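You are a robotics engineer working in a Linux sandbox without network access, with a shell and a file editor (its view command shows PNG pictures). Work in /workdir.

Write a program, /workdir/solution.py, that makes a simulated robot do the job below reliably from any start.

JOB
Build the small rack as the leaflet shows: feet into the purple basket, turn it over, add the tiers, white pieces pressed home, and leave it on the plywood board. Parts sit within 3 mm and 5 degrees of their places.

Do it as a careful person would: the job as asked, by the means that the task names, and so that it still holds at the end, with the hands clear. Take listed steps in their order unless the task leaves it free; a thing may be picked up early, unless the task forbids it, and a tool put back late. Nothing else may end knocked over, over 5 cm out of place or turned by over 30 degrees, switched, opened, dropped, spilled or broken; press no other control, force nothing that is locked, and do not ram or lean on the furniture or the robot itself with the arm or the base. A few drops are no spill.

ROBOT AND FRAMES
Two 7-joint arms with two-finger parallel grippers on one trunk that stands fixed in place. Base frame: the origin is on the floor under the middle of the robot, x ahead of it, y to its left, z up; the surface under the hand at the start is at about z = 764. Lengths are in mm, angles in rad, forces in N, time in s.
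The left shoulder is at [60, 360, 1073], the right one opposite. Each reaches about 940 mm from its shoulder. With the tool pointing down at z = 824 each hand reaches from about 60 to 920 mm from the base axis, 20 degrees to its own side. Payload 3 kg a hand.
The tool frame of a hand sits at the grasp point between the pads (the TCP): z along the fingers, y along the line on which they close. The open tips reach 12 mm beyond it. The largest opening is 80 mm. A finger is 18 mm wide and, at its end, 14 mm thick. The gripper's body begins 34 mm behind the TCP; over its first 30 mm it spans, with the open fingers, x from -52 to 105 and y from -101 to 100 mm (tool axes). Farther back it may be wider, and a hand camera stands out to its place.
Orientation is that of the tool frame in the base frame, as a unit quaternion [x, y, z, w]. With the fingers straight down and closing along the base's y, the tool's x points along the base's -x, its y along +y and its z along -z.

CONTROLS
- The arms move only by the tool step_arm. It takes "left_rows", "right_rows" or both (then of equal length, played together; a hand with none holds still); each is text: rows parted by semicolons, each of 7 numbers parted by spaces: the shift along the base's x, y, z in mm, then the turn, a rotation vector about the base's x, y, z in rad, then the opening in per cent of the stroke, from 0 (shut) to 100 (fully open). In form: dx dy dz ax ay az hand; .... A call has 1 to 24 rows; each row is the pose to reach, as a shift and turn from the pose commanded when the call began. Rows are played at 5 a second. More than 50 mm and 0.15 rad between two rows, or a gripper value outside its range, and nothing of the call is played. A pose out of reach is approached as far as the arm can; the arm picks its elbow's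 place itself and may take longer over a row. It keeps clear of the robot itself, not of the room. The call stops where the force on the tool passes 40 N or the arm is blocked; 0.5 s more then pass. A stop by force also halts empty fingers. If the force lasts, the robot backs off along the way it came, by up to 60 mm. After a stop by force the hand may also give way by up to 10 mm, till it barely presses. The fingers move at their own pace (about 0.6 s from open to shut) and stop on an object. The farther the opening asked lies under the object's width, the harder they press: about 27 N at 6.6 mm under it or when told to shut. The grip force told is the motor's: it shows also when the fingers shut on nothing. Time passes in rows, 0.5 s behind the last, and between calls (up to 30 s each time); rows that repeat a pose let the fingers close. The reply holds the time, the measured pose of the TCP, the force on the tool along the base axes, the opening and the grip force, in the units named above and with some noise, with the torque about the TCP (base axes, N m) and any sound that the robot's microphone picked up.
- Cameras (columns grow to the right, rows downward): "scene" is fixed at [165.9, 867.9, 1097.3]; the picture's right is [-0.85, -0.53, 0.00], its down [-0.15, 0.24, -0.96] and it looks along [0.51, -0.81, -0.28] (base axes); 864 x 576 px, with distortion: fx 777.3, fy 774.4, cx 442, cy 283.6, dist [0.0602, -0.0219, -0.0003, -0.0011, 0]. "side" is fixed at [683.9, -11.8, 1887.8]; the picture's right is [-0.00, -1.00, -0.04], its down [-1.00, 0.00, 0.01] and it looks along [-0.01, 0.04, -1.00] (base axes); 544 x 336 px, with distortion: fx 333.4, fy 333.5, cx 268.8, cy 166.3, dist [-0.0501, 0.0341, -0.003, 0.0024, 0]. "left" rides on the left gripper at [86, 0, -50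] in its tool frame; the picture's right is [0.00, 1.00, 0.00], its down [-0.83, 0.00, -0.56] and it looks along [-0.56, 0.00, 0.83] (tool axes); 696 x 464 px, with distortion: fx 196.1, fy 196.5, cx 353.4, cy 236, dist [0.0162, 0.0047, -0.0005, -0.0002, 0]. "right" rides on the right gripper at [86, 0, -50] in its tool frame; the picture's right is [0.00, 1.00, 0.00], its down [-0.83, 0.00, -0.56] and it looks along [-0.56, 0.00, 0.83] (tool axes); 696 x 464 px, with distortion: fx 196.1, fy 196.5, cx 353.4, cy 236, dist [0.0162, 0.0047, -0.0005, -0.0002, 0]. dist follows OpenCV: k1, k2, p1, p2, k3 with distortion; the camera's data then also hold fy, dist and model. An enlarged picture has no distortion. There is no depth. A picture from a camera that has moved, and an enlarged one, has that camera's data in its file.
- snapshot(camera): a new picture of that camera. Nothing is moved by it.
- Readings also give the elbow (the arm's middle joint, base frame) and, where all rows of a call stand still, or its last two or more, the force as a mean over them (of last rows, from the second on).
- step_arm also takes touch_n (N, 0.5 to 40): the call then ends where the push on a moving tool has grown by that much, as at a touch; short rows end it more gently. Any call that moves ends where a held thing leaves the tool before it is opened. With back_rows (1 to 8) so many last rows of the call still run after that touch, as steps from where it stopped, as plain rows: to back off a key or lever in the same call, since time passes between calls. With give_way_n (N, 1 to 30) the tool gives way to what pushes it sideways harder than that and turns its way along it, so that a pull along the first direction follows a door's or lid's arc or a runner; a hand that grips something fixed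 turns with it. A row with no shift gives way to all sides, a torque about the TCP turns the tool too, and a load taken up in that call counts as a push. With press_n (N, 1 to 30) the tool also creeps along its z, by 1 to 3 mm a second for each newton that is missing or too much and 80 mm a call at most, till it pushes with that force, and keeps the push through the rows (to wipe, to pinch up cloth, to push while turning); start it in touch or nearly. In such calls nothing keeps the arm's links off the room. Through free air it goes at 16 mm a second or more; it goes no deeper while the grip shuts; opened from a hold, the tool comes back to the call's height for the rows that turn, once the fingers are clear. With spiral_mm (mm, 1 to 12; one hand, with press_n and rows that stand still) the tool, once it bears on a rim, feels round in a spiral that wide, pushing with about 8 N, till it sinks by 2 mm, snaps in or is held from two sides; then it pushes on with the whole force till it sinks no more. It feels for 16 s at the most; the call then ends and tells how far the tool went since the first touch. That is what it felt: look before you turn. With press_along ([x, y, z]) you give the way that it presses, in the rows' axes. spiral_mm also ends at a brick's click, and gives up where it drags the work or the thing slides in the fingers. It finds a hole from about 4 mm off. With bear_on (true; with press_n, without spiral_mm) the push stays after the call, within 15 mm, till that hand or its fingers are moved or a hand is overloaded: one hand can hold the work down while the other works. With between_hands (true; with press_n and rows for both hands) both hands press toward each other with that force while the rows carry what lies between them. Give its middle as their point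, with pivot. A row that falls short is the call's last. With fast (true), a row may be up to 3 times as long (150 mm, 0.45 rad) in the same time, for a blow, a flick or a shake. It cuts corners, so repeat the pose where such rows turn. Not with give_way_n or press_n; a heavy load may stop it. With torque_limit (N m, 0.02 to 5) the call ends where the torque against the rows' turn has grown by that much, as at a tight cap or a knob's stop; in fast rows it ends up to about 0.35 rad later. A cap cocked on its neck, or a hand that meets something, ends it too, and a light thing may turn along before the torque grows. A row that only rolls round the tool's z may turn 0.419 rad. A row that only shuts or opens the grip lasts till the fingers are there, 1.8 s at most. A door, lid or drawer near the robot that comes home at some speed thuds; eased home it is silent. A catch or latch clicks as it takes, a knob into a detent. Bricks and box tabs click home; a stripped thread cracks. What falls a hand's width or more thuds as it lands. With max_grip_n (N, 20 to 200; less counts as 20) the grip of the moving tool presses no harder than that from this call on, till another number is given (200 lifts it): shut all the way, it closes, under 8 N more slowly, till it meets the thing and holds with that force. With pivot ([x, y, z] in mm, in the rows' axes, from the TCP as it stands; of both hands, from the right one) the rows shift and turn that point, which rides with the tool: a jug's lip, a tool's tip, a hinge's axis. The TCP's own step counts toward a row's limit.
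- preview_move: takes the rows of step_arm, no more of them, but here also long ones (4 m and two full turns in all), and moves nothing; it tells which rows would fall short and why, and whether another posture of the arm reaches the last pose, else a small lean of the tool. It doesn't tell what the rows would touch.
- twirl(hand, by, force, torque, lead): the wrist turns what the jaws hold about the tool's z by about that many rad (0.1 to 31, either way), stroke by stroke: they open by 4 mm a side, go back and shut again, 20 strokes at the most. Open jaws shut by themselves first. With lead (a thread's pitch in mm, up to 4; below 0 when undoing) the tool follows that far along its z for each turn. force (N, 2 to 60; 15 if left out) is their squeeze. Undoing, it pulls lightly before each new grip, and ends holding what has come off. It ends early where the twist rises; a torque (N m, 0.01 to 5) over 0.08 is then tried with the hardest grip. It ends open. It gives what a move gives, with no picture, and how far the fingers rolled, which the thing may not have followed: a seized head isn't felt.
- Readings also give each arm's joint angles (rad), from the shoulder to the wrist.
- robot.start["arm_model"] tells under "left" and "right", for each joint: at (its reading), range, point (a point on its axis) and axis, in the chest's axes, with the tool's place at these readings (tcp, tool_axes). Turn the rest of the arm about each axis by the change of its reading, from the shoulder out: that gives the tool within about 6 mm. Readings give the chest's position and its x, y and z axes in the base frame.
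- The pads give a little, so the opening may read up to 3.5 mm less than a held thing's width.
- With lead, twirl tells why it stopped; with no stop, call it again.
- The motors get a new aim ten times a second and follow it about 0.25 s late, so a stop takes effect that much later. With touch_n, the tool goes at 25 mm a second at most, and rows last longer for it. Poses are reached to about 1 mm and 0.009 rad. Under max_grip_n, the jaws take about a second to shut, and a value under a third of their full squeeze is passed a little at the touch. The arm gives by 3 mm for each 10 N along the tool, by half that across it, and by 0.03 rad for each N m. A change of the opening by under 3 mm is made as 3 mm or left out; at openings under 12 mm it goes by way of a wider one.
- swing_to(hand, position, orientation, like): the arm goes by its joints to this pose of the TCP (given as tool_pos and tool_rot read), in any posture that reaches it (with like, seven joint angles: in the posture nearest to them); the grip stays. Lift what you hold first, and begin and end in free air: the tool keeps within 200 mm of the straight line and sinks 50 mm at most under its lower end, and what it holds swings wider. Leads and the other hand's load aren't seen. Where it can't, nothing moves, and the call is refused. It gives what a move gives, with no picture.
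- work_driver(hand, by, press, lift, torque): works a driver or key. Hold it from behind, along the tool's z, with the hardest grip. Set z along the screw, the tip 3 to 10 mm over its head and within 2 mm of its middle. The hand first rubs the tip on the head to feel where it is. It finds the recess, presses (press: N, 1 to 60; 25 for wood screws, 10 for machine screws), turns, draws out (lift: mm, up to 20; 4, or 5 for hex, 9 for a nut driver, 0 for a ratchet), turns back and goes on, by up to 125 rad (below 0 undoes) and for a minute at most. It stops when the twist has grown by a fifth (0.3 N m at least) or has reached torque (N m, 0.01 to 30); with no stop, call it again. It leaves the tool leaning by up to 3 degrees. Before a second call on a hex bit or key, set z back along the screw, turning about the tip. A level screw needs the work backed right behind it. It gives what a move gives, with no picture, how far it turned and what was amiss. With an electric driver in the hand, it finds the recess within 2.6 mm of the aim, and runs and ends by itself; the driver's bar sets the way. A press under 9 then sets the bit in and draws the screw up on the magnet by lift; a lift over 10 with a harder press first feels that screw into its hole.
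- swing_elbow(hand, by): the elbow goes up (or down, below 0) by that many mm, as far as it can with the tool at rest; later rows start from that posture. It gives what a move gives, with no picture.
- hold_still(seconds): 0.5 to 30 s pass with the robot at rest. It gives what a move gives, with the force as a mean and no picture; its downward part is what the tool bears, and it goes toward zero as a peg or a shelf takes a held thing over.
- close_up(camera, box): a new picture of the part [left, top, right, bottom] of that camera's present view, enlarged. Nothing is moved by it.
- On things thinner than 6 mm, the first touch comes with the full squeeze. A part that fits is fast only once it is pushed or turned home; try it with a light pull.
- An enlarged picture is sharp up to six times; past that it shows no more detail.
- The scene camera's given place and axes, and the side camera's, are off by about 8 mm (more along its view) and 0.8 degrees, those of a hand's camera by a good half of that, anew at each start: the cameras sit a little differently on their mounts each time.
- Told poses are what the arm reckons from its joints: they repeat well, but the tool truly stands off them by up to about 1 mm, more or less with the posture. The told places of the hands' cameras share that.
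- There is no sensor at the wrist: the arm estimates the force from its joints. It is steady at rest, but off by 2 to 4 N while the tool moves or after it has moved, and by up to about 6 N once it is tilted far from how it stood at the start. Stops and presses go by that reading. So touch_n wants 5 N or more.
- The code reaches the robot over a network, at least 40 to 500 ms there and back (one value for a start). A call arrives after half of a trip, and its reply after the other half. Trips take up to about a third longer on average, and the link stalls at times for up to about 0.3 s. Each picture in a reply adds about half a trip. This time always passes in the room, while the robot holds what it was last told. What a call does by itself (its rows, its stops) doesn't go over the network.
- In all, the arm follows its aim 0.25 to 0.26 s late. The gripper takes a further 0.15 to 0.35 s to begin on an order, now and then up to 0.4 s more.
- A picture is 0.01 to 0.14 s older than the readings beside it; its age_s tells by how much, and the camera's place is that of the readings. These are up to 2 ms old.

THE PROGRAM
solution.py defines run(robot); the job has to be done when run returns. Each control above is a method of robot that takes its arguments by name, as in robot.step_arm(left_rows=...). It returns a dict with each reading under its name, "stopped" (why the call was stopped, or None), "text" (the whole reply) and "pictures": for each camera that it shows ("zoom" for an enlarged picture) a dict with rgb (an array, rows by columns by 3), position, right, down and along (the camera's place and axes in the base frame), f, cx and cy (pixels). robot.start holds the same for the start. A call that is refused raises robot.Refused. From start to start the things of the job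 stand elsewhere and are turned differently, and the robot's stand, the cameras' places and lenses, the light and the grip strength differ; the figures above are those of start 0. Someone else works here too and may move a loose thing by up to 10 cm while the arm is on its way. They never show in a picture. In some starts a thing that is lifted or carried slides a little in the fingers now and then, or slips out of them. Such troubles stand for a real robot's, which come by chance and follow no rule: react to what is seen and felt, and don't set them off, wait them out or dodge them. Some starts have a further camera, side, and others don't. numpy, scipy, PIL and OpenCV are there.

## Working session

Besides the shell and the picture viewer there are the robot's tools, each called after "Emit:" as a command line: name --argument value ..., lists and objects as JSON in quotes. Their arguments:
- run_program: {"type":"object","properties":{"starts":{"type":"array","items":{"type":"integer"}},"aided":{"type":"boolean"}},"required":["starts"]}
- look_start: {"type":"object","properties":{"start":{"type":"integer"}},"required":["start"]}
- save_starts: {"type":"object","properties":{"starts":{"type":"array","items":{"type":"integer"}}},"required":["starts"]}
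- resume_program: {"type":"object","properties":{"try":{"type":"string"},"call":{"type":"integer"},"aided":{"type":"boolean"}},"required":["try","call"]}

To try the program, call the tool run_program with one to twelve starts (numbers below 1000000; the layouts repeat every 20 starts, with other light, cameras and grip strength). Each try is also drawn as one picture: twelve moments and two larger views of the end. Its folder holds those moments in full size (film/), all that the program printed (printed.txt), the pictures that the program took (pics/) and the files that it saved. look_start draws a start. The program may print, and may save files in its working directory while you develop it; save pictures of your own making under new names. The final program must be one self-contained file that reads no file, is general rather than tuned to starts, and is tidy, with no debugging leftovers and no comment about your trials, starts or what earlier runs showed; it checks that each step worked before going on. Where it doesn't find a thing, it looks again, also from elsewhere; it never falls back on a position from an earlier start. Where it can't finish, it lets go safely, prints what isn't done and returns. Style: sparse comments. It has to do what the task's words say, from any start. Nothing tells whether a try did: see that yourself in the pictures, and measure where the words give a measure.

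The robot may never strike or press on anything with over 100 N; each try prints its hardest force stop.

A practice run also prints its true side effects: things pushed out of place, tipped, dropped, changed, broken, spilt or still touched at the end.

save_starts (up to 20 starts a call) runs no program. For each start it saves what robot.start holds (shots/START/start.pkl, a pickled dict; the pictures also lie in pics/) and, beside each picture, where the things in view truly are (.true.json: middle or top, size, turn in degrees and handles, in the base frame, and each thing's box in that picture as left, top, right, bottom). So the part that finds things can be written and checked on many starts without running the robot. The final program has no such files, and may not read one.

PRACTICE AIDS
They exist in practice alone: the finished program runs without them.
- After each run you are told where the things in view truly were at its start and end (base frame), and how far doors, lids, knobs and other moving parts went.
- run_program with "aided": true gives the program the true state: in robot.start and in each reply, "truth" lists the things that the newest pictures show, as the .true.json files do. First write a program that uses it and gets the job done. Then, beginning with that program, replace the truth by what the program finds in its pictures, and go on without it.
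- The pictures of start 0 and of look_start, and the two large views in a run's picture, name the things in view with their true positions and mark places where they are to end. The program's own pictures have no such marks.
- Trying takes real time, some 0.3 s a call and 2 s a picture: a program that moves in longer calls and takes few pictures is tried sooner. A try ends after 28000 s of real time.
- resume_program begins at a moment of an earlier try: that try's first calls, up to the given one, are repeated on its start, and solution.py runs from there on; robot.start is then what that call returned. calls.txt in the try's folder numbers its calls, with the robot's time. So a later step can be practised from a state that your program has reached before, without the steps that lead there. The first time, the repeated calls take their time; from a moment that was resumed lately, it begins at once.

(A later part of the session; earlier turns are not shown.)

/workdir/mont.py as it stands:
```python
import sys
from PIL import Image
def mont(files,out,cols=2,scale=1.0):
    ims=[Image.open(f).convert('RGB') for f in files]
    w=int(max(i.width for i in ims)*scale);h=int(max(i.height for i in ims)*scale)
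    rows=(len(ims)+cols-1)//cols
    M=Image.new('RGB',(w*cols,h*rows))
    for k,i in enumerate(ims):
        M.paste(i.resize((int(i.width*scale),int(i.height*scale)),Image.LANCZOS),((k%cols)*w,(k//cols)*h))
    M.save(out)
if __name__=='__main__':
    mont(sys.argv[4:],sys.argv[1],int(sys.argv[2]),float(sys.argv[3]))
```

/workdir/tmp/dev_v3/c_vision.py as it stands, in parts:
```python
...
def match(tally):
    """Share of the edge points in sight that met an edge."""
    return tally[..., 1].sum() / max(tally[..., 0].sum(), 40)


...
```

```bash
cd /workdir; grep -n "" runs/023_start13/log.txt | cut -c1-230 | sed -n '/PICK right handle/,$p' | head -90; cat runs/023_start13/printed.txt | head; ls runs/023_start13/*.jpg
```

```text
209:PICK right handle [729.0 -124.7 823.3 | -0.4 14.4 -0.7] [13.1 0.0 40.5 | 180.0 -14.0 180.0] (6, 19.6, True) 30 78.18 1022.0
210:      #171 t1028 l p[ 379.  504. 1172.] e[-0.8  0.3 -0.6] a[0.1 0.  0.2] F[1. 0. 1.] gap80.1 st403 w[  0.  79. -24.] q[ 11. -44. -27. 139. -18.  82.  -6.] 
211:      #173 t1033 r p[ 739. -124.  887.] e[-0.1  0.2 -0.2] a[-0.  -0.   0.2] F[1. 0. 1.] gap28.8 st684 w[ 4. 79. 17.] q[20. 52. -3. 63.  7. 78. 16.] 
212:  descend 23.22
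213:      #175 t1036 r p[ 740. -124.  865.] e[0.1 0.2 0.7] a[-0.  -0.   0.2] F[2. 1. 2.] gap28.8 st683 w[ 4. 77. 17.] q[20. 54. -3. 63.  7. 76. 16.] 
214:confirm handle [715.6 -124.7 785.1 | -0.0 0.5 -0.5] 0.95 v042_right
215:      #177 t1037 r p[ 735. -124.  849.] e[ 0.2 -0.3  0.4] a[-0.2 -0.1 -0. ] F[3. 2. 1.] gap28.8 st679 w[ 4. 74. 17.] q[20. 54. -3. 65.  7. 74. 16.] 
216:      #178 t1039 r p[ 730. -124.  826.] e[ 0.4 -0.2  0.9] a[-0.2 -0.1 -0. ] F[4. 2. 1.] gap28.8 st674 w[ 4. 71. 17.] q[20. 55. -3. 68.  7. 71. 16.] 
217:      #179 t1041 r p[ 730. -125.  826.] e[ 0.5 -0.3  0.9] a[-0.2 -0.1 -0. ] F[4. 2. 1.] gap5.4 st674 w[ 4. 71. 17.] q[20. 55. -3. 68.  7. 71. 16.] 
218:gap 5.4
219:      #180 t1043 r p[ 730. -125.  842.] e[ 0.4 -0.3  0.6] a[-0.2 -0.1 -0. ] F[ 1.  3. -0.] gap5.4 st674 w[ 4. 73. 17.] q[20. 54. -3. 68.  7. 72. 16.] 
220:SEAT right handle [569.1 -17.7 1088.8 | 0.9 13.9 -0.1] 616.01 1042.7
221:      #181 t1046 r p[ 569.  -18. 1135.] e[0.3 0.2 0.8] a[-0.3 -0.1 -0.1] F[ 2.  1. -0.] gap5.4 st636 w[ 7. 91. 30.] q[30. 18.  2. 83.  6. 91. 30.] 
222:held handle [8.6 -0.8 -12.1 | 0.5 -12.0 -0.7] [0.74 0.85 0.85 0.85] v043_right
223:confirm purple [554.2 68.5 844.5 | -89.2 0.3 0.0] 0.82 v043_right
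224:      #183 t1050 r p[ 573.  -17. 1101.] e[ 1.8 -0.2  9.5] a[ 0.2 -1.1 -0.2] F[-0.  0. 18.] gap5.4 st658 w[ 11. 101.  27.] q[ 28.  27.   2.  74.  11. 100.  29.] 
225:TROUBLE the right arm fell short heard: snap
226:SEAT right handle [571.5 -17.1 1074.8 | 1.2 25.8 -0.4] 651.34 1052.4
227:      #185 t1054 r p[ 570.  -17. 1111.] e[-1.4  0.1 -8.7] a[-0.3  1.  -0.2] F[4. 2. 0.] gap5.4 st667 w[ 12. 105.  28.] q[ 28.  28.   3.  71.  11. 105.  30.] 
228:  short right
229:      #187 t1056 r p[ 571.  -17. 1120.] e[-0.1  0.2  0.4] a[ 0.  -0.1  0.3] F[2. 2. 0.] gap5.4 st668 w[ 11. 105.  28.] q[ 28.  28.   3.  70.  11. 105.  29.] 
230:held handle [-7.2 1.5 11.9 | -1.1 12.6 0.5] [0.74 0.74 0.79 0.82] v044_right
231:confirm purple [555.4 69.4 844.4 | -88.8 0.4 0.1] 0.86 v044_right
232:      #189 t1060 r p[ 568.  -18. 1108.] e[-0.8  0.2  3.6] a[0.1 0.3 0.5] F[3. 2. 6.] gap5.4 st621 w[ 7. 87. 29.] q[30. 18.  2. 87.  6. 86. 30.] 
233:held handle [6.4 -0.5 -4.5 | 1.0 -13.0 -0.4] [0.72 0.76 0.77 0.79] v045_right
234:confirm purple [554.6 69.6 844.4 | -89.0 0.5 0.1] 0.81 v045_right
235:      #191 t1064 r p[ 572.  -18. 1097.] e[ 1.  -0.6  2. ] a[-0.  -0.6  0.2] F[6. 1. 4.] gap5.4 st658 w[ 11. 101.  27.] q[ 28.  27.   2.  75.  11. 100.  28.] 
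236:      #192 t1066 r p[ 572.  -18. 1093.] e[ 0.7 -0.3  3.4] a[ 0.1 -0.6  0.1] F[5. 1. 8.] gap5.4 st656 w[ 12. 100.  27.] q[ 28.  27.   3.  75.  11. 100.  28.] 
237:  push [ 0.7 -0.3 12.4] [5. 1. 8.] 
238:      #193 t1067 r p[ 572.  -17. 1093.] e[ 1.4 -0.   6.8] a[ 0.1 -1.  -0. ] F[ 3.  0. 15.] gap5.4 st655 w[11. 99. 27.] q[28. 27.  3. 76. 11. 99. 28.] 
239:  push [ 0.8  0.2 11.8] [ 3.  0. 15.] 
240:      #194 t1069 r p[ 572.  -17. 1093.] e[-0.1  0.1  0.1] a[0. 0. 0.] F[3. 2. 2.] gap5.4 st655 w[11. 99. 27.] q[28. 27.  3. 76. 11. 99. 28.] 
241:held handle [-0.5 -0.6 0.8 | 0.4 0.3 -0.2] [0.84] v046_right
242:      #196 t1071 r p[ 572.  -18. 1122.] e[-0.4 -0.3 -0.2] a[-0.1 -0.   0. ] F[ 2.  3. -2.] gap5.4 st666 w[ 12. 104.  28.] q[ 28.  27.   3.  71.  11. 104.  29.] 
243:TROUBLE the handle part did not go into its place 
244:SEAT right handle [540.2 -17.7 1081.7 | -178.7 26.0 -1.0] 462.32 1073.0
245:  unwound right
246:      #198 t1075 r p[ 556.  -17. 1139.] e[0.2 0.3 0.2] a[ 0.2 -0.2 -0.1] F[3. 2. 1.] gap5.4 st582 w[ 0. 73. 35.] q[32.  7.  2. 99. -0. 73. 35.] 
247:      #199 t1078 r p[ 549.  -18. 1134.] e[ 0.4 -0.1  0.1] a[ 0.1 -0.2  0.3] F[ 2.  3. -0.] gap5.4 st510 w[  7.  49. 110.] q[ 32.  -2.   2. 117.   7.  49. 111.] 
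248:      #200 t1083 r p[ 545.  -17. 1130.] e[4.8 0.9 3.5] a[-11.5  -0.7  48.2] F[1. 2. 1.] gap5.4 st481 w[ -5.  39. 168.] q[-71. -84.  65. 117.  87.  91. 118.] EXTRA ['right hand out of reach, approached as far as the arm can: ro
249:  short right
250:      #202 t1085 r p[ 545.  -17. 1130.] e[4.7 0.6 3.8] a[-11.5  -0.7  48.2] F[1. 2. 1.] gap5.4 st481 w[ -5.  39. 168.] q[-71. -84.  65. 117.  87.  91. 118.] EXTRA ['right hand out of reach, approached as far as the arm can: ro
251:TROUBLE the right arm fell short 
252:SEAT right handle [540.2 -17.7 1081.7 | -178.7 26.0 -1.0] 462.32 1087.6
253:  unwound right
254:      #204 t1092 r p[ 543.  -18. 1139.] e[ 0.3 -0.1 -0.2] a[-0.  -0.2 -0.6] F[1. 1. 1.] gap5.4 st572 w[-0. 73. 36.] q[-80. -69.  71.  96.  66. 105.  -3.] 
255:      #205 t1096 r p[ 542.  -18. 1133.] e[ 0.2  0.  -0.5] a[ 0.2 -0.  -0. ] F[1. 2. 2.] gap5.4 st505 w[  7.  49. 111.] q[-74. -76.  66. 112.  83.  98.  73.] 
256:      #206 t1098 r p[ 540.  -18. 1130.] e[0.1 0.2 3.2] a[-11.   -0.5  48.2] F[ 3.  1. -2.] gap5.4 st477 w[ -5.  39. 168.] q[-70. -84.  64. 118.  87.  91. 118.] EXTRA ['right hand out of reach, approached as far as the arm can:
257:  short right
258:      #208 t1100 r p[ 541.  -18. 1130.] e[ 0.7 -0.2  3. ] a[-11.   -0.5  48.2] F[ 0.  2. -1.] gap5.4 st477 w[ -5.  39. 167.] q[-69. -82.  65. 118.  86.  89. 119.] EXTRA ['right hand out of reach, approached as far as the arm c
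259:TROUBLE the right arm fell short 
260:SET ASIDE handle [535.2 -233.3 783.6 | 87.9 3.6 -19.7]
261:      #210 t1103 r p[ 541.  -18. 1130.] e[ 16.6 197.6 210.8] a[-31.6  22.8 137.1] F[ 0.  2. -1.] gap5.4 st477 w[ -5.  39. 167.] q[-69. -82.  65. 118.  86.  89. 119.] EXTRA ['right hand out of reach, approached as far as the ar
262:  short right
263:      #212 t1106 r p[ 541.  -18. 1130.] e[ 16.6 197.6 210.8] a[-31.6  22.8 137.1] F[ 0.  2. -1.] gap5.4 st477 w[ -5.  39. 167.] q[-69. -82.  65. 118.  86.  89. 119.] EXTRA ['right hand out of reach, approached as far as the ar
264:SET ASIDE handle [535.4 -230.7 784.0 | -89.2 4.1 20.4]
265:  unwound right
266:      #214 t1112 r p[ 533. -134. 1037.] e[ 0.4 -0.8  1.4] a[ 1.1  0.2 -0.1] F[0. 1. 5.] gap10.5 st467 w[ 1. 56. 24.] q[-75. -70.  76. 120.  66.  92. -18.] 
267:      #215 t1116 r p[ 524. -249.  865.] e[-0.  -0.1  0.7] a[-0.2  0.3 -0.4] F[-0.  2.  1.] gap5.4 st325 w[60. 33. 39.] q[-86. -63.  96. 147. 113.  79.  25.] EXTRA ['heard: thud']
268:      #216 t1118 r p[ 524. -248.  857.] e[-0.2  0.1 22. ] a[ 0.   0.  -0.4] F[0. 2. 3.] gap5.4 st326 w[61. 33. 39.] q[-87. -63.  97. 147. 114.  78.  24.] EXTRA ["stopped in row 6 (right hand): the force on the tool changed by 
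269:set down stopped in row 6 (right hand): the force on the tool changed by as much as was asked; the commanded pose now lies on the row's line, as far along as the tool got [535.3 -230.6 826.0 | -89.6 4.1 20.4]
270:      #217 t1120 r p[ 524. -248.  857.] e[ 0.  -0.1  0. ] a[0. 0. 0.] F[0. 2. 2.] gap19.5 st326 w[61. 33. 39.] q[-87. -63.  97. 147. 114.  78.  24.] 
271:      #218 t1121 r p[ 511. -269.  890.] e[ 0.1 -0.1 -0.4] a[0. 0. 0.] F[2. 3. 0.] gap19.5 st307 w[60. 35. 37.] q[-84. -61.  90. 150. 108.  80.  24.] 
272:      #219 t1124 r p[ 460. -320. 1116.] e[ 0.1 -0.4  0.3] a[ 0.  -0.1  0.1] F[1. 2. 0.] gap19.5 st370 w[25. 64. 30.] q[-77. -61.  52. 139.  63. 101.   6.] 
273:      #220 t1127 r p[ 380. -396. 1172.] e[0.3 0.1 0.1] a[-0.1  0.1  0.2] F[ 2.  3. -1.] gap19.5 st386 w[-0. 81. -6.] q[-69. -63.  39. 140.  35.  96. -45.] 
Trouble: the left hand holds nothing
Trouble: the side part is not where it was
Trouble: the right arm fell short
Trouble: the handle part did not go into its place
Trouble: the right arm fell short
Trouble: the right arm fell short
Trouble: the right arm fell short
Not done, still to be fitted: handle
runs/023_start13/v003_left_sight.jpg
runs/023_start13/v007_left_sight.jpg
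runs/023_start13/v009_left_side.jpg
runs/023_start13/v010_left_side.jpg
runs/023_start13/v013_left_sight.jpg
runs/023_start13/v017_left_sight.jpg
runs/023_start13/v019_left_side.jpg
runs/023_start13/v020_left_held.jpg
runs/023_start13/v021_right_held.jpg
runs/023_start13/v022_right_held.jpg
runs/023_start13/v023_right_held.jpg
runs/023_start13/v023_right_purple.jpg
runs/023_start13/v024_right_held.jpg
runs/023_start13/v024_right_purple.jpg
runs/023_start13/v025_left_misfit.jpg
runs/023_start13/v027_right_side.jpg
runs/023_start13/v028_right_held.jpg
runs/023_start13/v028_right_purple.jpg
runs/023_start13/v029_right_held.jpg
runs/023_start13/v029_right_purple.jpg
runs/023_start13/v030_left_misfit.jpg
runs/023_start13/v032_right_blue.jpg
runs/023_start13/v033_right_held.jpg
runs/023_start13/v033_right_purple.jpg
runs/023_start13/v034_right_held.jpg
runs/023_start13/v035_left_misfit.jpg
runs/023_start13/v037_left_handle.jpg
runs/023_start13/v038_left_held.jpg
runs/023_start13/v038_left_purple.jpg
runs/023_start13/v039_left_held.jpg
runs/023_start13/v039_left_purple.jpg
runs/023_start13/v040_left_misfit.jpg
runs/023_start13/v042_right_handle.jpg
runs/023_start13/v043_right_held.jpg
runs/023_start13/v043_right_purple.jpg
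runs/023_start13/v044_right_held.jpg
runs/023_start13/v044_right_purple.jpg
runs/023_start13/v045_right_held.jpg
runs/023_start13/v045_right_purple.jpg
runs/023_start13/v046_right_held.jpg
```

```bash
cd /workdir; python mont.py tmp/m.png 2 0.9 runs/023_start13/v043_right_held.jpg runs/023_start13/v044_right_held.jpg runs/023_start13/v045_right_held.jpg runs/023_start13/v046_right_held.jpg; cat dev/c_vision.py
```

```text
# ---------------------------------------------------------------- fitting shapes to pictures

HUES = {"purple": (280, 24), "pink": (338, 17), "blue": (211, 18), "wood": (29, 13)}


class Lens:
    """A camera's data as told, with corrections for its mount and its colour cast."""

    def __init__(self, picture, tool=None):
        self.picture = {key: value for key, value in picture.items() if key != "rgb"}
        self.size = np.array(picture["rgb"].shape[1::-1], float)
        self.mount = None if tool is None else inv(tool) @ told_pose(picture)
        self.fix = np.eye(4)
        colours = picture["rgb"].reshape(-1, 3) + 1.0
        low, high = np.percentile(colours.min(1), [65, 95])
        pale = colours[(colours.min(1) >= low) & (colours.min(1) <= high)]
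        cast = np.median(pale / pale.mean(1, keepdims=True), 0)
        self.gains = (np.array([179, 168, 163]) / cast / np.median(pale.mean(1))).astype(np.float32)


def told_pose(picture):
    u, _, vt = np.linalg.svd(np.array([picture["right"], picture["down"], picture["along"]], float).T)
    return pose(picture["position"], u @ vt)


def pixels(picture, points):
    """Picture positions of points given in the camera's axes."""
    x, y = (points[..., i] / np.maximum(points[..., 2], 1e-3) for i in (0, 1))
    if picture.get("dist") is not None:
        k1, k2, p1, p2, k3 = picture["dist"]
        r2 = np.minimum(x * x + y * y, 8.0)
        radial = 1 + r2 * (k1 + r2 * (k2 + r2 * k3))
        x, y = (x * radial + 2 * p1 * x * y + p2 * (r2 + 2 * x * x),
                y * radial + 2 * p2 * x * y + p1 * (r2 + 2 * y * y))
    return np.stack([picture["f"] * x + picture["cx"], picture.get("fy", picture["f"]) * y + picture["cy"]], -1)


def sample(image, uv, outside=0.0):
    uv = np.clip(uv, -1e4, 1e4).astype(np.float32)
    return cv2.remap(image, uv[..., 0], uv[..., 1], cv2.INTER_LINEAR, borderValue=(outside,) * 4)


def remembered(method):
    def recall(self, *arguments):
        if (method, arguments) not in self.memory:
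            self.memory[method, arguments] = method(self, *arguments)
        return self.memory[method, arguments]
    return recall


class View:
    def __init__(self, picture, lens, tools, gaps):
        self.picture, self.lens, self.tools = picture, lens, tools
        self.rgb = picture["rgb"] * lens.gains
        self.told = told_pose(picture)
        self.hands = [Body(hand, tools[hand], [(hand_shape(gaps[hand]), np.eye(4))]) for hand in tools]
        rgb = cv2.GaussianBlur(self.rgb, (0, 0), 0.8)
        total = rgb.sum(2) + 40
        self.features = np.dstack([1.5 * np.sqrt(total / 765), (rgb[..., 0] - rgb[..., 1]) / total,
                                   (rgb[..., 2] - rgb[..., 1]) / total])
        self.memory = {}

    @property
    def T(self):
        return self.told @ self.lens.fix

    @property
    def eye(self):
        return self.T[:3, 3]

    def project(self, points):
        return pixels(self.picture, apply(inv(self.T), points))

    def covers(self, points, border=3):
        local = apply(inv(self.T), points)
        uv = pixels(self.picture, local)
        size = np.array(self.rgb.shape[1::-1])
        return (local[..., 2] > 15) & np.all((uv > border) & (uv < size - 1 - border), -1)

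    @remembered
    def tint(self, colour, slack=0):
        """How much each pixel has of this colour, from 0 to 1."""
        rgb = cv2.GaussianBlur(self.rgb / 255, (0, 0), 0.7)
        hue, saturation, value = cv2.split(cv2.cvtColor(rgb, cv2.COLOR_RGB2HSV))
        if colour == "white":
            return np.clip(np.minimum((0.36 - saturation) / 0.16, (value - 0.16) / 0.1), 0, 1)
        middle, width = HUES[colour]
        off = np.abs((hue - middle + 180) % 360 - 180)
        return np.clip(np.min([(width + slack - off) / 5, (saturation - 0.22) / 0.12, (value - 0.08) / 0.06], 0), 0, 1)

    @remembered
    def near_colour(self, colour):
        return cv2.dilate(np.float32(self.tint(colour, 22) > 0.1), np.ones((7, 7), np.uint8))

    def coloured(self, uv, colours):
        """Which of these places in the picture have their colour close by."""
        return np.any([(sample(self.near_colour(colour), uv[None])[0] > 0.5) & (colours == colour)
                       for colour in set(colours)], 0)

    def visible_edges(self, body, others):
        """The body's edge points in sight (in its own frame), their normals in the picture and their colours."""
        points, tangents, colours = body.edges(self)
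        T = body.world(self.tools)
        keep = np.nonzero(self.covers(apply(T, points)))[0]
        for blocker in [body] + [b for b in others if b is not body and not b.lost] + self.hands:
            if len(keep):
                keep = keep[~blocker.hides(self, apply(T, points[keep]))]
        points, tangents = points[keep], tangents[keep]
        along = self.project(apply(T, points + 0.3 * tangents)) - self.project(apply(T, points))
        return points, unit(along)[:, ::-1] * [1, -1], colours[keep]

    def contrast(self, uv, normals, reach):
        """Places and strengths of the picture's edges along each normal."""
        steps = np.arange(-reach - 1, reach + 1.01, 0.5)
        line = sample(self.features, uv[:, None] + steps[None, :, None] * normals[:, None], np.nan)
        g = np.nan_to_num(np.linalg.norm(line[:, 2:] - line[:, :-2], axis=2))
        before, at, after = g[:, :-2], g[:, 1:-1], g[:, 2:]
        peak = (at > before) & (at >= after) & (before > 0) & (after > 0)
        place = steps[2:-2] + np.clip(0.25 * (before - after) / np.minimum(before - 2 * at + after, -1e-9), -0.5, 0.5)
        return place, peak * at ** 2 / (at ** 2 + 0.03 ** 2)

    @remembered
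    def ridges(self, colour, blur):
        """Strength of the edges of this colour for eight directions, spread by so many pixels."""
        dx, dy = (cv2.Sobel(self.features, cv2.CV_32F, *d, scale=1 / 8) for d in ((1, 0), (0, 1)))
        xx, xy, yy = (dx * dx).sum(2), (dx * dy).sum(2), (dy * dy).sum(2)
        maps = []
        for a in np.arange(8, dtype=np.float32) * np.pi / 4:
            g = np.maximum((xx - yy) * np.cos(a) + 2 * xy * np.sin(a) - 0.5 * (xx + yy), 0)
            g *= self.near_colour(colour) / (xx + yy + 0.03 ** 2)
            maps.append(cv2.GaussianBlur(g, (0, 0), blur) - cv2.blur(g, (8 * blur + 5,) * 2))
        return np.array(maps, np.float16)


def grid(**ranges):
    """Pose offsets: for each named axis (x, y, z in mm; rx, ry, rz in degrees) a reach and a step."""
    axes = [np.arange(-ranges[k][0], ranges[k][0] + 1e-6, ranges[k][1]) if k in ranges else np.zeros(1)
            for k in ("x", "y", "z", "rx", "ry", "rz")]
    return np.stack(np.meshgrid(*axes, indexing="ij"), -1).reshape(-1, 6) * np.r_[1, 1, 1, [np.pi / 180] * 3]


def scatter(count, mm, degrees):
    """Pose offsets spread at random over all six axes."""
    return np.random.default_rng(0).normal(size=(count, 6)) * np.repeat([mm, np.radians(degrees)], 3)


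def search(views, body, others, offsets, blur_mm, count):
    """The few distinct offset poses at which most of the body's edges meet edges of the pictures."""
    turns = Rotation.from_rotvec(offsets[:, 3:]).as_matrix().astype(np.float32)
    score = np.zeros(len(offsets))
    for view in views:
        edges = view.visible_edges(body, others)
        if len(edges[0]) < 10:
            continue
        stride = 1 + len(edges[0]) // 260
        points, normals, colours = (column[::stride] for column in edges)
        points, local = np.float32(points), inv(view.T) @ body.world(view.tools)
        blur = int(np.clip(blur_mm * view.picture["f"] / np.median(apply(local, points)[:, 2]) + 0.5, 1, 6))
        names, kinds = np.unique(colours, return_inverse=True)
        maps = np.concatenate([view.ridges(name, blur) for name in names])
        bins = 8 * kinds + np.round(np.arctan2(normals[:, 1], normals[:, 0]) * 8 / np.pi).astype(int) % 8
        for k in range(0, len(offsets), 2000):
            moved = points @ turns[k:k + 2000].transpose(0, 2, 1) + offsets[k:k + 2000, None, :3]
            u, v = np.moveaxis(np.round(pixels(view.picture, apply(local, moved))), -1, 0)
            inside = (u >= 0) & (v >= 0) & (u < maps.shape[2]) & (v < maps.shape[1])
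            found = maps[bins, np.where(inside, v, 0).astype(int), np.where(inside, u, 0).astype(int)]
            score[k:k + 2000] += (found * inside).sum(1, dtype=float) * stride
    poses = []
    while len(poses) < count and score.max() > -np.inf:
        best = offsets[score.argmax()]
        poses.append(body.T @ twist(best))
        score[np.linalg.norm((offsets - best) * np.r_[1, 1, 1, 60, 60, 60], axis=1) < 3.1 * blur_mm] = -np.inf
    return poses


def fit(views, bodies, spreads, others=(), lenses=(), widths=(4.0, 2.5, 1.5, 1.0)):
    """Adjusts the bodies' poses (and the lenses' mounts) till their edges lie on those of the pictures.

    A spread says how far each axis (mm, degrees) is expected to change. Returns for each body and view
    how many edge points were in sight and how many of them met an edge."""
    others = list(bodies) + [b for b in others if b not in bodies]
    starts = [b.T for b in bodies] + [np.eye(4)] * len(lenses)
    spread = np.array(list(spreads) + [(5, 5, 5, 0.5, 0.5, 0.5)] * len(lenses), float)
    prior = 0.25 / (spread * np.r_[1, 1, 1, [np.pi / 180] * 3]).ravel() ** 2
    tally = np.zeros((len(bodies), len(views), 2))
    for width in widths:
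        matches = []
        for i, body in enumerate(bodies):
            for j, view in enumerate(views):
                points, normals, colours = view.visible_edges(body, others)
                if len(points) >= 5:
                    uv = view.project(apply(body.world(view.tools), points))
                    place, strength = view.contrast(uv, normals, round(3 * width + 1))
                    if width < 2:
                        strength *= view.coloured(uv, colours)[:, None]
                    matches.append((i, j, points, normals, uv, place, strength))
        for _ in range(3):
            now = [b.T for b in bodies] + [lens.fix for lens in lenses]
            H = np.diag(prior)
            pull = -prior * np.concatenate([untwist(inv(a) @ b) for a, b in zip(starts, now)])
            for i, j, points, normals, uv, place, strength in matches:
                view = views[j]
                local = inv(view.T) @ bodies[i].world(view.tools)
                seen = apply(local, points)
                miss = place - ((pixels(view.picture, seen) - uv) * normals).sum(1)[:, None]
                vote = strength * np.exp(-0.5 * (miss / (1.3 * width)) ** 2)
                best = (np.arange(len(points)), vote.argmax(1))
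                miss, weight = miss[best], vote[best] / (1 + (miss[best] / width) ** 2)
                tally[i, j] = len(points), ((np.abs(miss) < 1.3) & (strength[best] > 0.15)).sum()
                slope = np.c_[normals, -(normals * seen[:, :2]).sum(1) / seen[:, 2]] * view.picture["f"] / seen[:, 2:]
                J = np.zeros((len(points), len(prior)))
                own = slope @ local[:3, :3]
                J[:, 6 * i:6 * i + 6] = np.c_[own, np.cross(points, own)]
                if view.lens in lenses:
                    k = 6 * (len(bodies) + lenses.index(view.lens))
                    J[:, k:k + 6] = -np.c_[slope, np.cross(seen, slope)]
                H = H + 0.2 * J.T @ (J * weight[:, None])
                pull = pull + 0.2 * J.T @ (weight * miss)
            step = np.linalg.solve(H, pull).reshape(-1, 6)
            for body, v in zip(bodies, step):
                body.T = body.T @ twist(v)
            for lens, v in zip(lenses, step[len(bodies):]):
                lens.fix = lens.fix @ twist(v)
    return tally


def match(tally):
    """Share of the edge points in sight that met an edge."""
    return tally[..., 1].sum() / max(tally[..., 0].sum(), 40)


def locate(views, body, others, offsets, spread, blur_mm=1.0, count=3):
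    """Sets the body to the best of the fits that begin at likely offsets; returns its match."""
    trials = []
    for body.T in [body.T] + search(views, body, others, offsets, blur_mm, count):
        trials.append((match(fit(views, [body], [spread], others)), body.T))
    share, body.T = max(trials, key=lambda trial: trial[0] + 0.05 * (trial is trials[0]))
    return share
```

View /workdir/tmp/m.png

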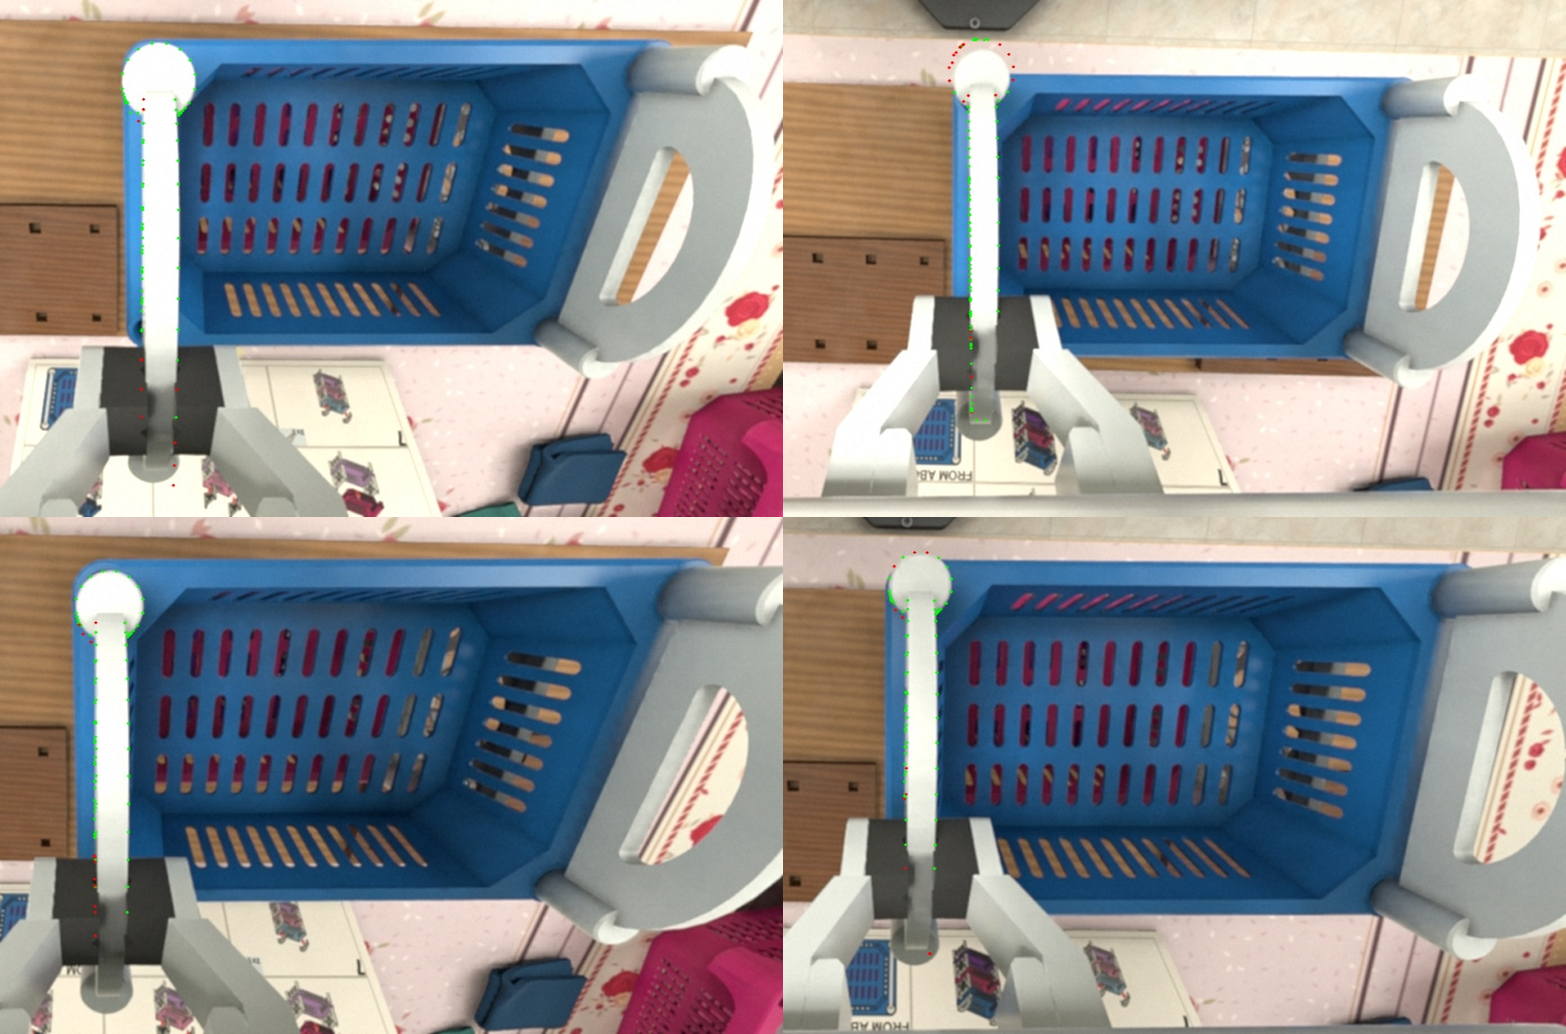

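```bash
cd /workdir; cat > tmp/held.py <<'E'
import re,glob,numpy as np,collections
st=collections.defaultdict(list)
for f in sorted(glob.glob('runs/01[3-9]*/log.txt')+glob.glob('runs/02*/log.txt')):
    ctx=''
    for l in open(f):
        if l.startswith(('PICK','SEAT','HAND OVER','SET')): ctx=l.split()[0]
        if l.startswith('PICK'): g=re.findall(r'\[([^\]]*)\]',l)[1]
        m=re.match(r'held (\w+) \[(\S+) (\S+) (\S+) \| (\S+) (\S+) (\S+)\] \[?([^\]v]*)',l)
        if m:
            v=np.array(m.groups()[1:7],float); sh=[float(x) for x in m.group(8).split()]
            st[m.group(1),ctx].append(sh[0])
            if np.linalg.norm(v[:3])>3 or np.abs(v[3:]).max()>3: print(f[5:-8],ctx,l.strip()[:110],'| grip',g)
for k,v in sorted(st.items()): print(k,len(v),np.percentile(v,[0,10,50,90]).round(2))
E
python tmp/held.py | cut -c1-190
```

```text
Traceback (most recent call last):
  File "/workdir/tmp/held.py", line 7, in <module>
    if l.startswith('PICK'): g=re.findall(r'\[([^\]]*)\]',l)[1]
                               ~~~~~~~~~~~~~~~~~~~~~~~~~~~~~^^^
IndexError: list index out of range
```

```bash
cd /workdir; sed -i "s/g=re.findall(r'\\\\\[(\[^\\\\\]\]\*)\\\\\]',l)\[1\]/g=(re.findall(r'\\\\[([^\\\\]]*)\\\\]',l)+['',''])[1]/" tmp/held.py; grep PICK tmp/held.py; python tmp/held.py | cut -c1-190
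```

```text
        if l.startswith(('PICK','SEAT','HAND OVER','SET')): ctx=l.split()[0]
        if l.startswith('PICK'): g=(re.findall(r'\[([^\]]*)\]',l)+['',''])[1]
014_start25 PICK held purple [0.1 -1.3 1.2 | 0.3 0.3 -4.3] [0.85] v038_left | grip 85.0 -0.0 -61.0 | -90.0 0.0 0.0
014_start30 HAND held purple [0.8 -0.2 -0.8 | -0.3 0.2 -3.6] [0.89] v039_right | grip 85.0 -0.0 -61.0 | -90.0 0.0 0.0Traceback (most recent call last):
  File "/workdir/tmp/held.py", line 10, in <module>
    v=np.array(m.groups()[1:7],float); sh=[float(x) for x in m.group(8).split()]
                                           ~~~~~^^^
ValueError: could not convert string to float: '0.65,'
```

```bash
cd /workdir; sed -i "s/m.group(8).split()/m.group(8).replace(',',' ').split()/" tmp/held.py; python tmp/held.py | cut -c1-190
```

```text
014_start25 PICK held purple [0.1 -1.3 1.2 | 0.3 0.3 -4.3] [0.85] v038_left | grip 85.0 -0.0 -61.0 | -90.0 0.0 0.0
014_start30 HAND held purple [0.8 -0.2 -0.8 | -0.3 0.2 -3.6] [0.89] v039_right | grip 85.0 -0.0 -61.0 | -90.0 0.0 0.0
014_start30 SEAT held blue [3.2 0.5 -0.2 | -0.5 -0.4 0.7] [0.65, 0.59] v069_left | grip 0.0 55.5 -8.0 | 0.0 0.0 171.0
014_start30 SEAT held blue [-16.2 0.2 -1.6 | -0.1 -5.2 -0.1] [0.61, 0.69] v070_left | grip 0.0 55.5 -8.0 | 0.0 0.0 171.0
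015_start24 HAND held purple [-0.3 -0.0 0.0 | -0.0 0.4 -3.2] [0.84] v039_right | grip 85.0 -0.0 -61.0 | -90.0 0.0 0.0
015_start36 PICK held purple [-0.3 0.4 0.3 | 0.1 0.2 -3.4] [0.49 0.49 0.5  0.67] v048_left | grip 85.0 -0.0 -61.0 | -90.0 0.0 0.0
016_start0 HAND held purple [-0.5 -0.3 0.5 | 0.2 0.2 -4.9] [0.8] v046_right | grip 85.0 -0.0 -61.0 | -90.0 0.0 0.0
016_start0 SEAT held side [19.2 0.4 1.4 | -0.4 0.0 -0.2] [0.36 0.57 0.9  0.9 ] v051_left | grip 0.0 0.0 68.5 | 180.0 0.0 180.0
016_start0 SEAT held side [8.2 1.1 1.7 | -0.2 0.0 0.5] [0.59 0.63 0.87 0.87] v066_left | grip 0.0 0.0 68.5 | 180.0 0.0 180.0
016_start0 HAND held handle [-2.8 -0.6 1.2 | 0.9 0.2 0.6] [0.69 0.59 0.67 0.69] v100_right | grip -52.0 -9.7 -12.9 | 90.0 75.0 -0.0
016_start1 HAND held purple [-0.8 -0.7 -0.9 | 0.4 0.3 -6.3] [0.9] v038_right | grip 85.0 -0.0 -61.0 | -90.0 0.0 0.0
016_start13 SEAT held foot [18.5 0.8 0.5 | 0.0 -0.2 1.2] [0.51 0.67 0.9  0.92] v033_right | grip 0.0 0.0 34.0 | 180.0 0.0 180.0
016_start2 SEAT held foot [-7.9 -0.3 1.6 | 0.1 0.1 -0.6] [0.95] v028_left | grip 0.0 0.0 34.0 | 180.0 0.0 180.0
016_start2 HAND held purple [-0.6 -2.0 -0.0 | -0.0 0.3 -4.7] [0.88] v052_right | grip 85.0 -0.0 -61.0 | -90.0 0.0 0.0
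016_start2 SEAT held side [-15.0 0.2 2.8 | -0.1 0.1 0.4] [0.49 0.89 0.91 0.92] v076_left | grip 0.0 0.0 68.5 | 180.0 0.0 180.0
016_start2 SEAT held blue [20.1 1.2 2.6 | -0.1 0.1 0.9] [0.58 0.71 0.74 0.85] v086_left | grip 0.0 55.5 -8.0 | 0.0 0.0 171.0
016_start2 SEAT held handle [7.6 -0.3 1.6 | 0.2 1.7 0.1] [0.88] v091_left | grip 0.0 0.0 39.0 | 180.0 0.0 180.0
016_start2 SEAT held handle [11.2 1.1 0.1 | -0.5 -0.6 -0.2] [0.79 0.92 0.93 0.94] v096_right | grip 0.0 0.0 39.0 | 180.0 0.0 180.0
018_start1 HAND held purple [-0.8 -1.2 -1.3 | -0.3 0.3 -5.6] [0.9] v038_right | grip 85.0 -0.0 -61.0 | -90.0 0.0 0.0
018_start22 HAND held purple [1.5 -0.7 1.3 | -0.3 0.3 -3.7] [0.91] v038_right | grip 85.0 -0.0 -61.0 | -90.0 0.0 0.0
018_start30 PICK held side [1.5 -0.4 -0.2 | -0.2 -8.1 -1.5] [0.8 0.8 0.8 0.8] v081_left | grip -52.0 -9.7 -12.9 | -90.0 -75.0 0.0
018_start7 HAND held side [2.5 0.6 2.6 | -0.2 -1.3 -0.4] [0.76 0.74 0.74 0.76] v055_left | grip -52.0 0.0 88.3 | -90.0 0.0 180.0
021_start1 SEAT held handle [0.6 0.1 1.6 | 0.2 3.7 -1.2] [0.79 0.61 0.73 0.77] v022_right | grip 52.0 8.5 -10.3 | 90.0 -90.0 0.0
023_start13 SEAT held handle [8.6 -0.8 -12.1 | 0.5 -12.0 -0.7] [0.74 0.85 0.85 0.85] v043_right | grip 13.1 0.0 40.5 | 180.0 -14.0 180.0
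023_start13 SEAT held handle [-7.2 1.5 11.9 | -1.1 12.6 0.5] [0.74 0.74 0.79 0.82] v044_right | grip 13.1 0.0 40.5 | 180.0 -14.0 180.0
023_start13 SEAT held handle [6.4 -0.5 -4.5 | 1.0 -13.0 -0.4] [0.72 0.76 0.77 0.79] v045_right | grip 13.1 0.0 40.5 | 180.0 -14.0 180.0
('blue', 'SEAT') 22 [0.58 0.67 0.9  0.94]
('foot', 'HAND') 8 [0.78 0.78 0.83 0.92]
('foot', 'PICK') 2 [0.68 0.69 0.74 0.78]
('foot', 'SEAT') 60 [0.51 0.91 0.95 0.98]
('handle', 'HAND') 12 [0.69 0.73 0.8  0.93]
('handle', 'PICK') 4 [0.67 0.71 0.82 0.83]
('handle', 'SEAT') 53 [0.69 0.79 0.91 0.97]
('pink', 'PICK') 1 [0.86 0.86 0.86 0.86]
('pink', 'SEAT') 26 [0.82 0.86 0.9  0.94]
('purple', 'HAND') 46 [0.79 0.82 0.88 0.94]
('purple', 'PICK') 9 [0.49 0.56 0.85 0.93]
('side', 'HAND') 14 [0.69 0.71 0.86 0.89]
('side', 'PICK') 5 [0.68 0.72 0.79 0.81]
('side', 'SEAT') 105 [0.36 0.83 0.92 0.95]
```

```bash
cd /workdir; grep -v '^      #' runs/014_start30/log.txt | sed -n '/PICK left blue/,$p' | cut -c1-200 | head -30; cat dev/inject.py; cat > tmp/held2.py <<'E'
import re,glob,numpy as np,collections
st=collections.defaultdict(list); snaps=collections.Counter()
for f in sorted(glob.glob('runs/01[4-9]*/log.txt')+glob.glob('runs/02*/log.txt')):
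    ctx='';n=0;heard=False;kind=None
    for l in open(f):
        if l.startswith(('PICK','SEAT','HAND OVER','SET')): ctx=l.split()[0]; n=0
        if l.startswith('SEAT'): kind=l.split()[2]; heard=False
        if 'snap' in l: heard=True
        if l.startswith('misfit') and kind: snaps[kind,heard]+=1; kind=None
        m=re.match(r'held (\w+) \[(\S+) (\S+) (\S+) \| (\S+) (\S+) (\S+)\] \[?([^\]v]*)',l)
        if m and ctx=='SEAT':
            v=np.array(m.groups()[1:7],float); sh=[float(x) for x in m.group(8).replace(',',' ').split()]
            st[m.group(1),min(n,1)].append(np.r_[np.abs(v),sh[0]]); n+=1
np.set_printoptions(suppress=True,linewidth=200)
for k,v in sorted(st.items()): print(k,len(v),'med',np.percentile(v,50,axis=0).round(2),'p85',np.percentile(v,85,axis=0)[:6].round(1))
print(snaps)
E
python tmp/held2.py
```

```text
PICK left blue [591.7 -64.7 810.1 | -90.0 0.1 9.3] [0.0 55.5 -8.0 | 0.0 0.0 171.0] (16, 0.0, True) 40 32.41 508.2
confirm blue [646.7 -65.1 818.4 | 89.9 0.1 -0.1] 0.95 v068_left
gap 9.2
SEAT left blue [609.6 176.3 1040.1 | -89.7 -0.1 9.0] 488.03 523.6
held blue [3.2 0.5 -0.2 | -0.5 -0.4 0.7] [0.65, 0.59] v069_left
confirm purple [665.4 175.5 843.7 | 90.1 0.1 -0.1] 0.94 v069_left
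held blue [-16.2 0.2 -1.6 | -0.1 -5.2 -0.1] [0.61, 0.69] v070_left
  push [ 0.2  0.3 10.9] [-0.  1.  4.] 
  push [0.7 0.  6.7] [0. 0. 4.] 
  push [-0.5  0.2  2.3] [0. 0. 4.] 
  push [ 0.  -0.1 -1.8] [0. 0. 4.] 
  push [ 0.6 -0.4 -5.2] [0. 0. 3.] 
misfit blue [-0.9 -0.7 -2.7 | -0.1 -0.9 -2.2] 0.3 0.85 [665.0 172.7 844.4 | 87.2 0.1 -0.1] v071_left
TROUBLE the blue part is not seen in its place 
spot blue []
  trials blue [0.48 0.48 0.45 0.42 0.42 0.41 0.41 0.43 0.4  0.45]
sight blue [736.3 180.4 940.8 | -159.4 -36.0 -158.6] 0.5 v073_left
spot blue []
  trials blue [0.44 0.46 0.53 0.43 0.48 0.48 0.46 0.51 0.5  0.49]
sight blue [708.4 210.5 901.9 | 146.9 -72.4 175.3] 0.56 v077_left
spot blue []
  trials blue [0.43 0.39 0.4  0.44 0.38 0.42 0.45 0.39 0.38 0.48]
sight blue [731.7 131.8 944.6 | 2.1 46.6 145.5] 0.48 v081_left
spot blue []
  trials blue [0.45 0.54 0.5  0.53 0.45 0.55 0.46 0.55 0.52 0.54]
sight blue [778.0 274.5 857.2 | -9.5 77.7 -13.3] 0.55 v085_left
spot blue [(0.52, '[1003.0 28.2 802.4 | 175.7 -1.7 1.8]')]
  trials blue [0.32 0.46 0.36 0.38 0.39 0.52 0.4  0.39 0.54 0.48]
sight blue [698.6 182.5 1034.8 | 47.2 9.9 16.3] 0.54 v089_right
spot blue []
# development only: provokes drops and off-centre grips to exercise the recovery
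MOST_TROUBLES=9; MOST_ACTIONS=120
PLAN=dict(drop=0.4,slide=0.05,most=4,kinds=None)
INJ=dict(rng=None,armed=None,n=0)
_pick0=Builder.pick; _close0=Builder.close_in; _travel0=Builder.travel
def pick(s,t,w):
    if INJ['rng'] is None: INJ['rng']=np.random.default_rng(int(abs(s.arms.robot.start['pictures']['scene']['position'][0])*1000)+SALT)
    r=INJ['rng'].random(); INJ['armed']=None; INJ['slide']=None
    if INJ['n']<PLAN['most'] and not t.fallen and not getattr(t,'hit',0) and (PLAN['kinds'] is None or t.name in PLAN['kinds']):
        if r<PLAN['drop']: INJ['armed']=(t,INJ['rng'].uniform(0.1,0.9)); t.hit=1; INJ['n']+=1
        elif r<PLAN['drop']+PLAN['slide']:
            g=INJ['rng']; INJ['slide']=shift(x=g.choice([-1,1])*g.uniform(8,40 if t.name in ('pink','blue') else 20),z=-g.uniform(0,3)); t.hit=1
    INJ['thing']=t
    _pick0(s,t,w)
    if INJ['slide'] is not None: t.T=INJ['slide']@t.T; LOG('INJECT slide',t.name,show(INJ['slide']))
    INJ['slide']=None
def close_in(s,h,T):
    _close0(s,h,T if INJ.get('slide') is None else T@INJ['slide'])
def travel(s,h,goal):
    if INJ['armed'] and INJ['armed'][0].hand==h:
        t,share=INJ['armed']; INJ['armed']=None; a=s.arms
        rows=subdivide(a.aim[h],route(a.aim[h],goal,s.clearance(h,s.airspace()))+[goal],45,8); k=int(share*len(rows)); rows=(rows+rows[-1:]*2)[:min(k+3,22)]
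        def txt(rows,op): return ";".join("%.2f %.2f %.2f %.5f %.5f %.5f %.1f"%(*(T[:3,3]-a.aim[h][:3,3]),*rotvec(T@inv(a.aim[h])),o) for T,o in zip(rows,op))
        wide=(t.grip.width+(34 if t.name in COLOURS else 16))/0.8
        a.note(a.robot.step_arm(**{h+'_rows':txt(rows,[0 if i<len(rows)-3 else wide for i in range(len(rows))])})); a.aim[h]=a.tool(h)
        LOG('INJECT drop',t.name,show(a.tool(h)@t.T))
        a.note(a.robot.step_arm(**{h+'_rows':txt([a.aim[h]]*3,[0]*3)}))
        a.check_grips(); LOG('INJECT still held',a.gap(h))
    _travel0(s,h,goal)
Builder.pick=pick; Builder.close_in=close_in; Builder.travel=travel
SALT=1
('blue', 0) 11 med [0.2  0.7  0.2  0.1  0.1  0.6  0.89] p85 [2.  1.4 0.6 0.2 0.3 0.8]
('blue', 1) 11 med [0.3 0.1 0.3 0.1 0.  0.1 0.9] p85 [0.6 0.4 0.8 0.1 0.4 0.2]
('foot', 0) 30 med [0.3  0.55 0.3  0.1  0.1  1.1  0.95] p85 [0.4 0.8 0.7 0.3 0.4 1.7]
('foot', 1) 30 med [0.1  0.2  0.15 0.1  0.1  0.1  0.95] p85 [0.4 0.4 0.5 0.1 0.2 0.1]
('handle', 0) 27 med [0.4  0.5  0.5  0.2  0.3  0.6  0.89] p85 [1.6 1.  1.  0.5 1.4 1. ]
('handle', 1) 26 med [0.3  0.25 0.4  0.1  0.2  0.1  0.92] p85 [0.5 0.5 0.6 0.2 0.5 0.2]
('pink', 0) 13 med [0.4  0.7  0.3  0.1  0.   0.5  0.89] p85 [0.5 1.4 0.5 0.2 0.1 0.8]
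('pink', 1) 13 med [0.2  0.1  0.2  0.1  0.   0.1  0.91] p85 [0.6 0.2 0.5 0.2 0.1 0.2]
('side', 0) 53 med [0.3  0.4  0.3  0.1  0.1  0.4  0.92] p85 [0.5 1.1 0.9 0.4 0.2 0.9]
('side', 1) 52 med [0.2  0.2  0.3  0.1  0.1  0.1  0.92] p85 [0.4 0.5 0.5 0.2 0.2 0.2]
Counter({('side', True): 51, ('foot', True): 31, ('handle', True): 23, ('pink', False): 13, ('blue', False): 11})
```

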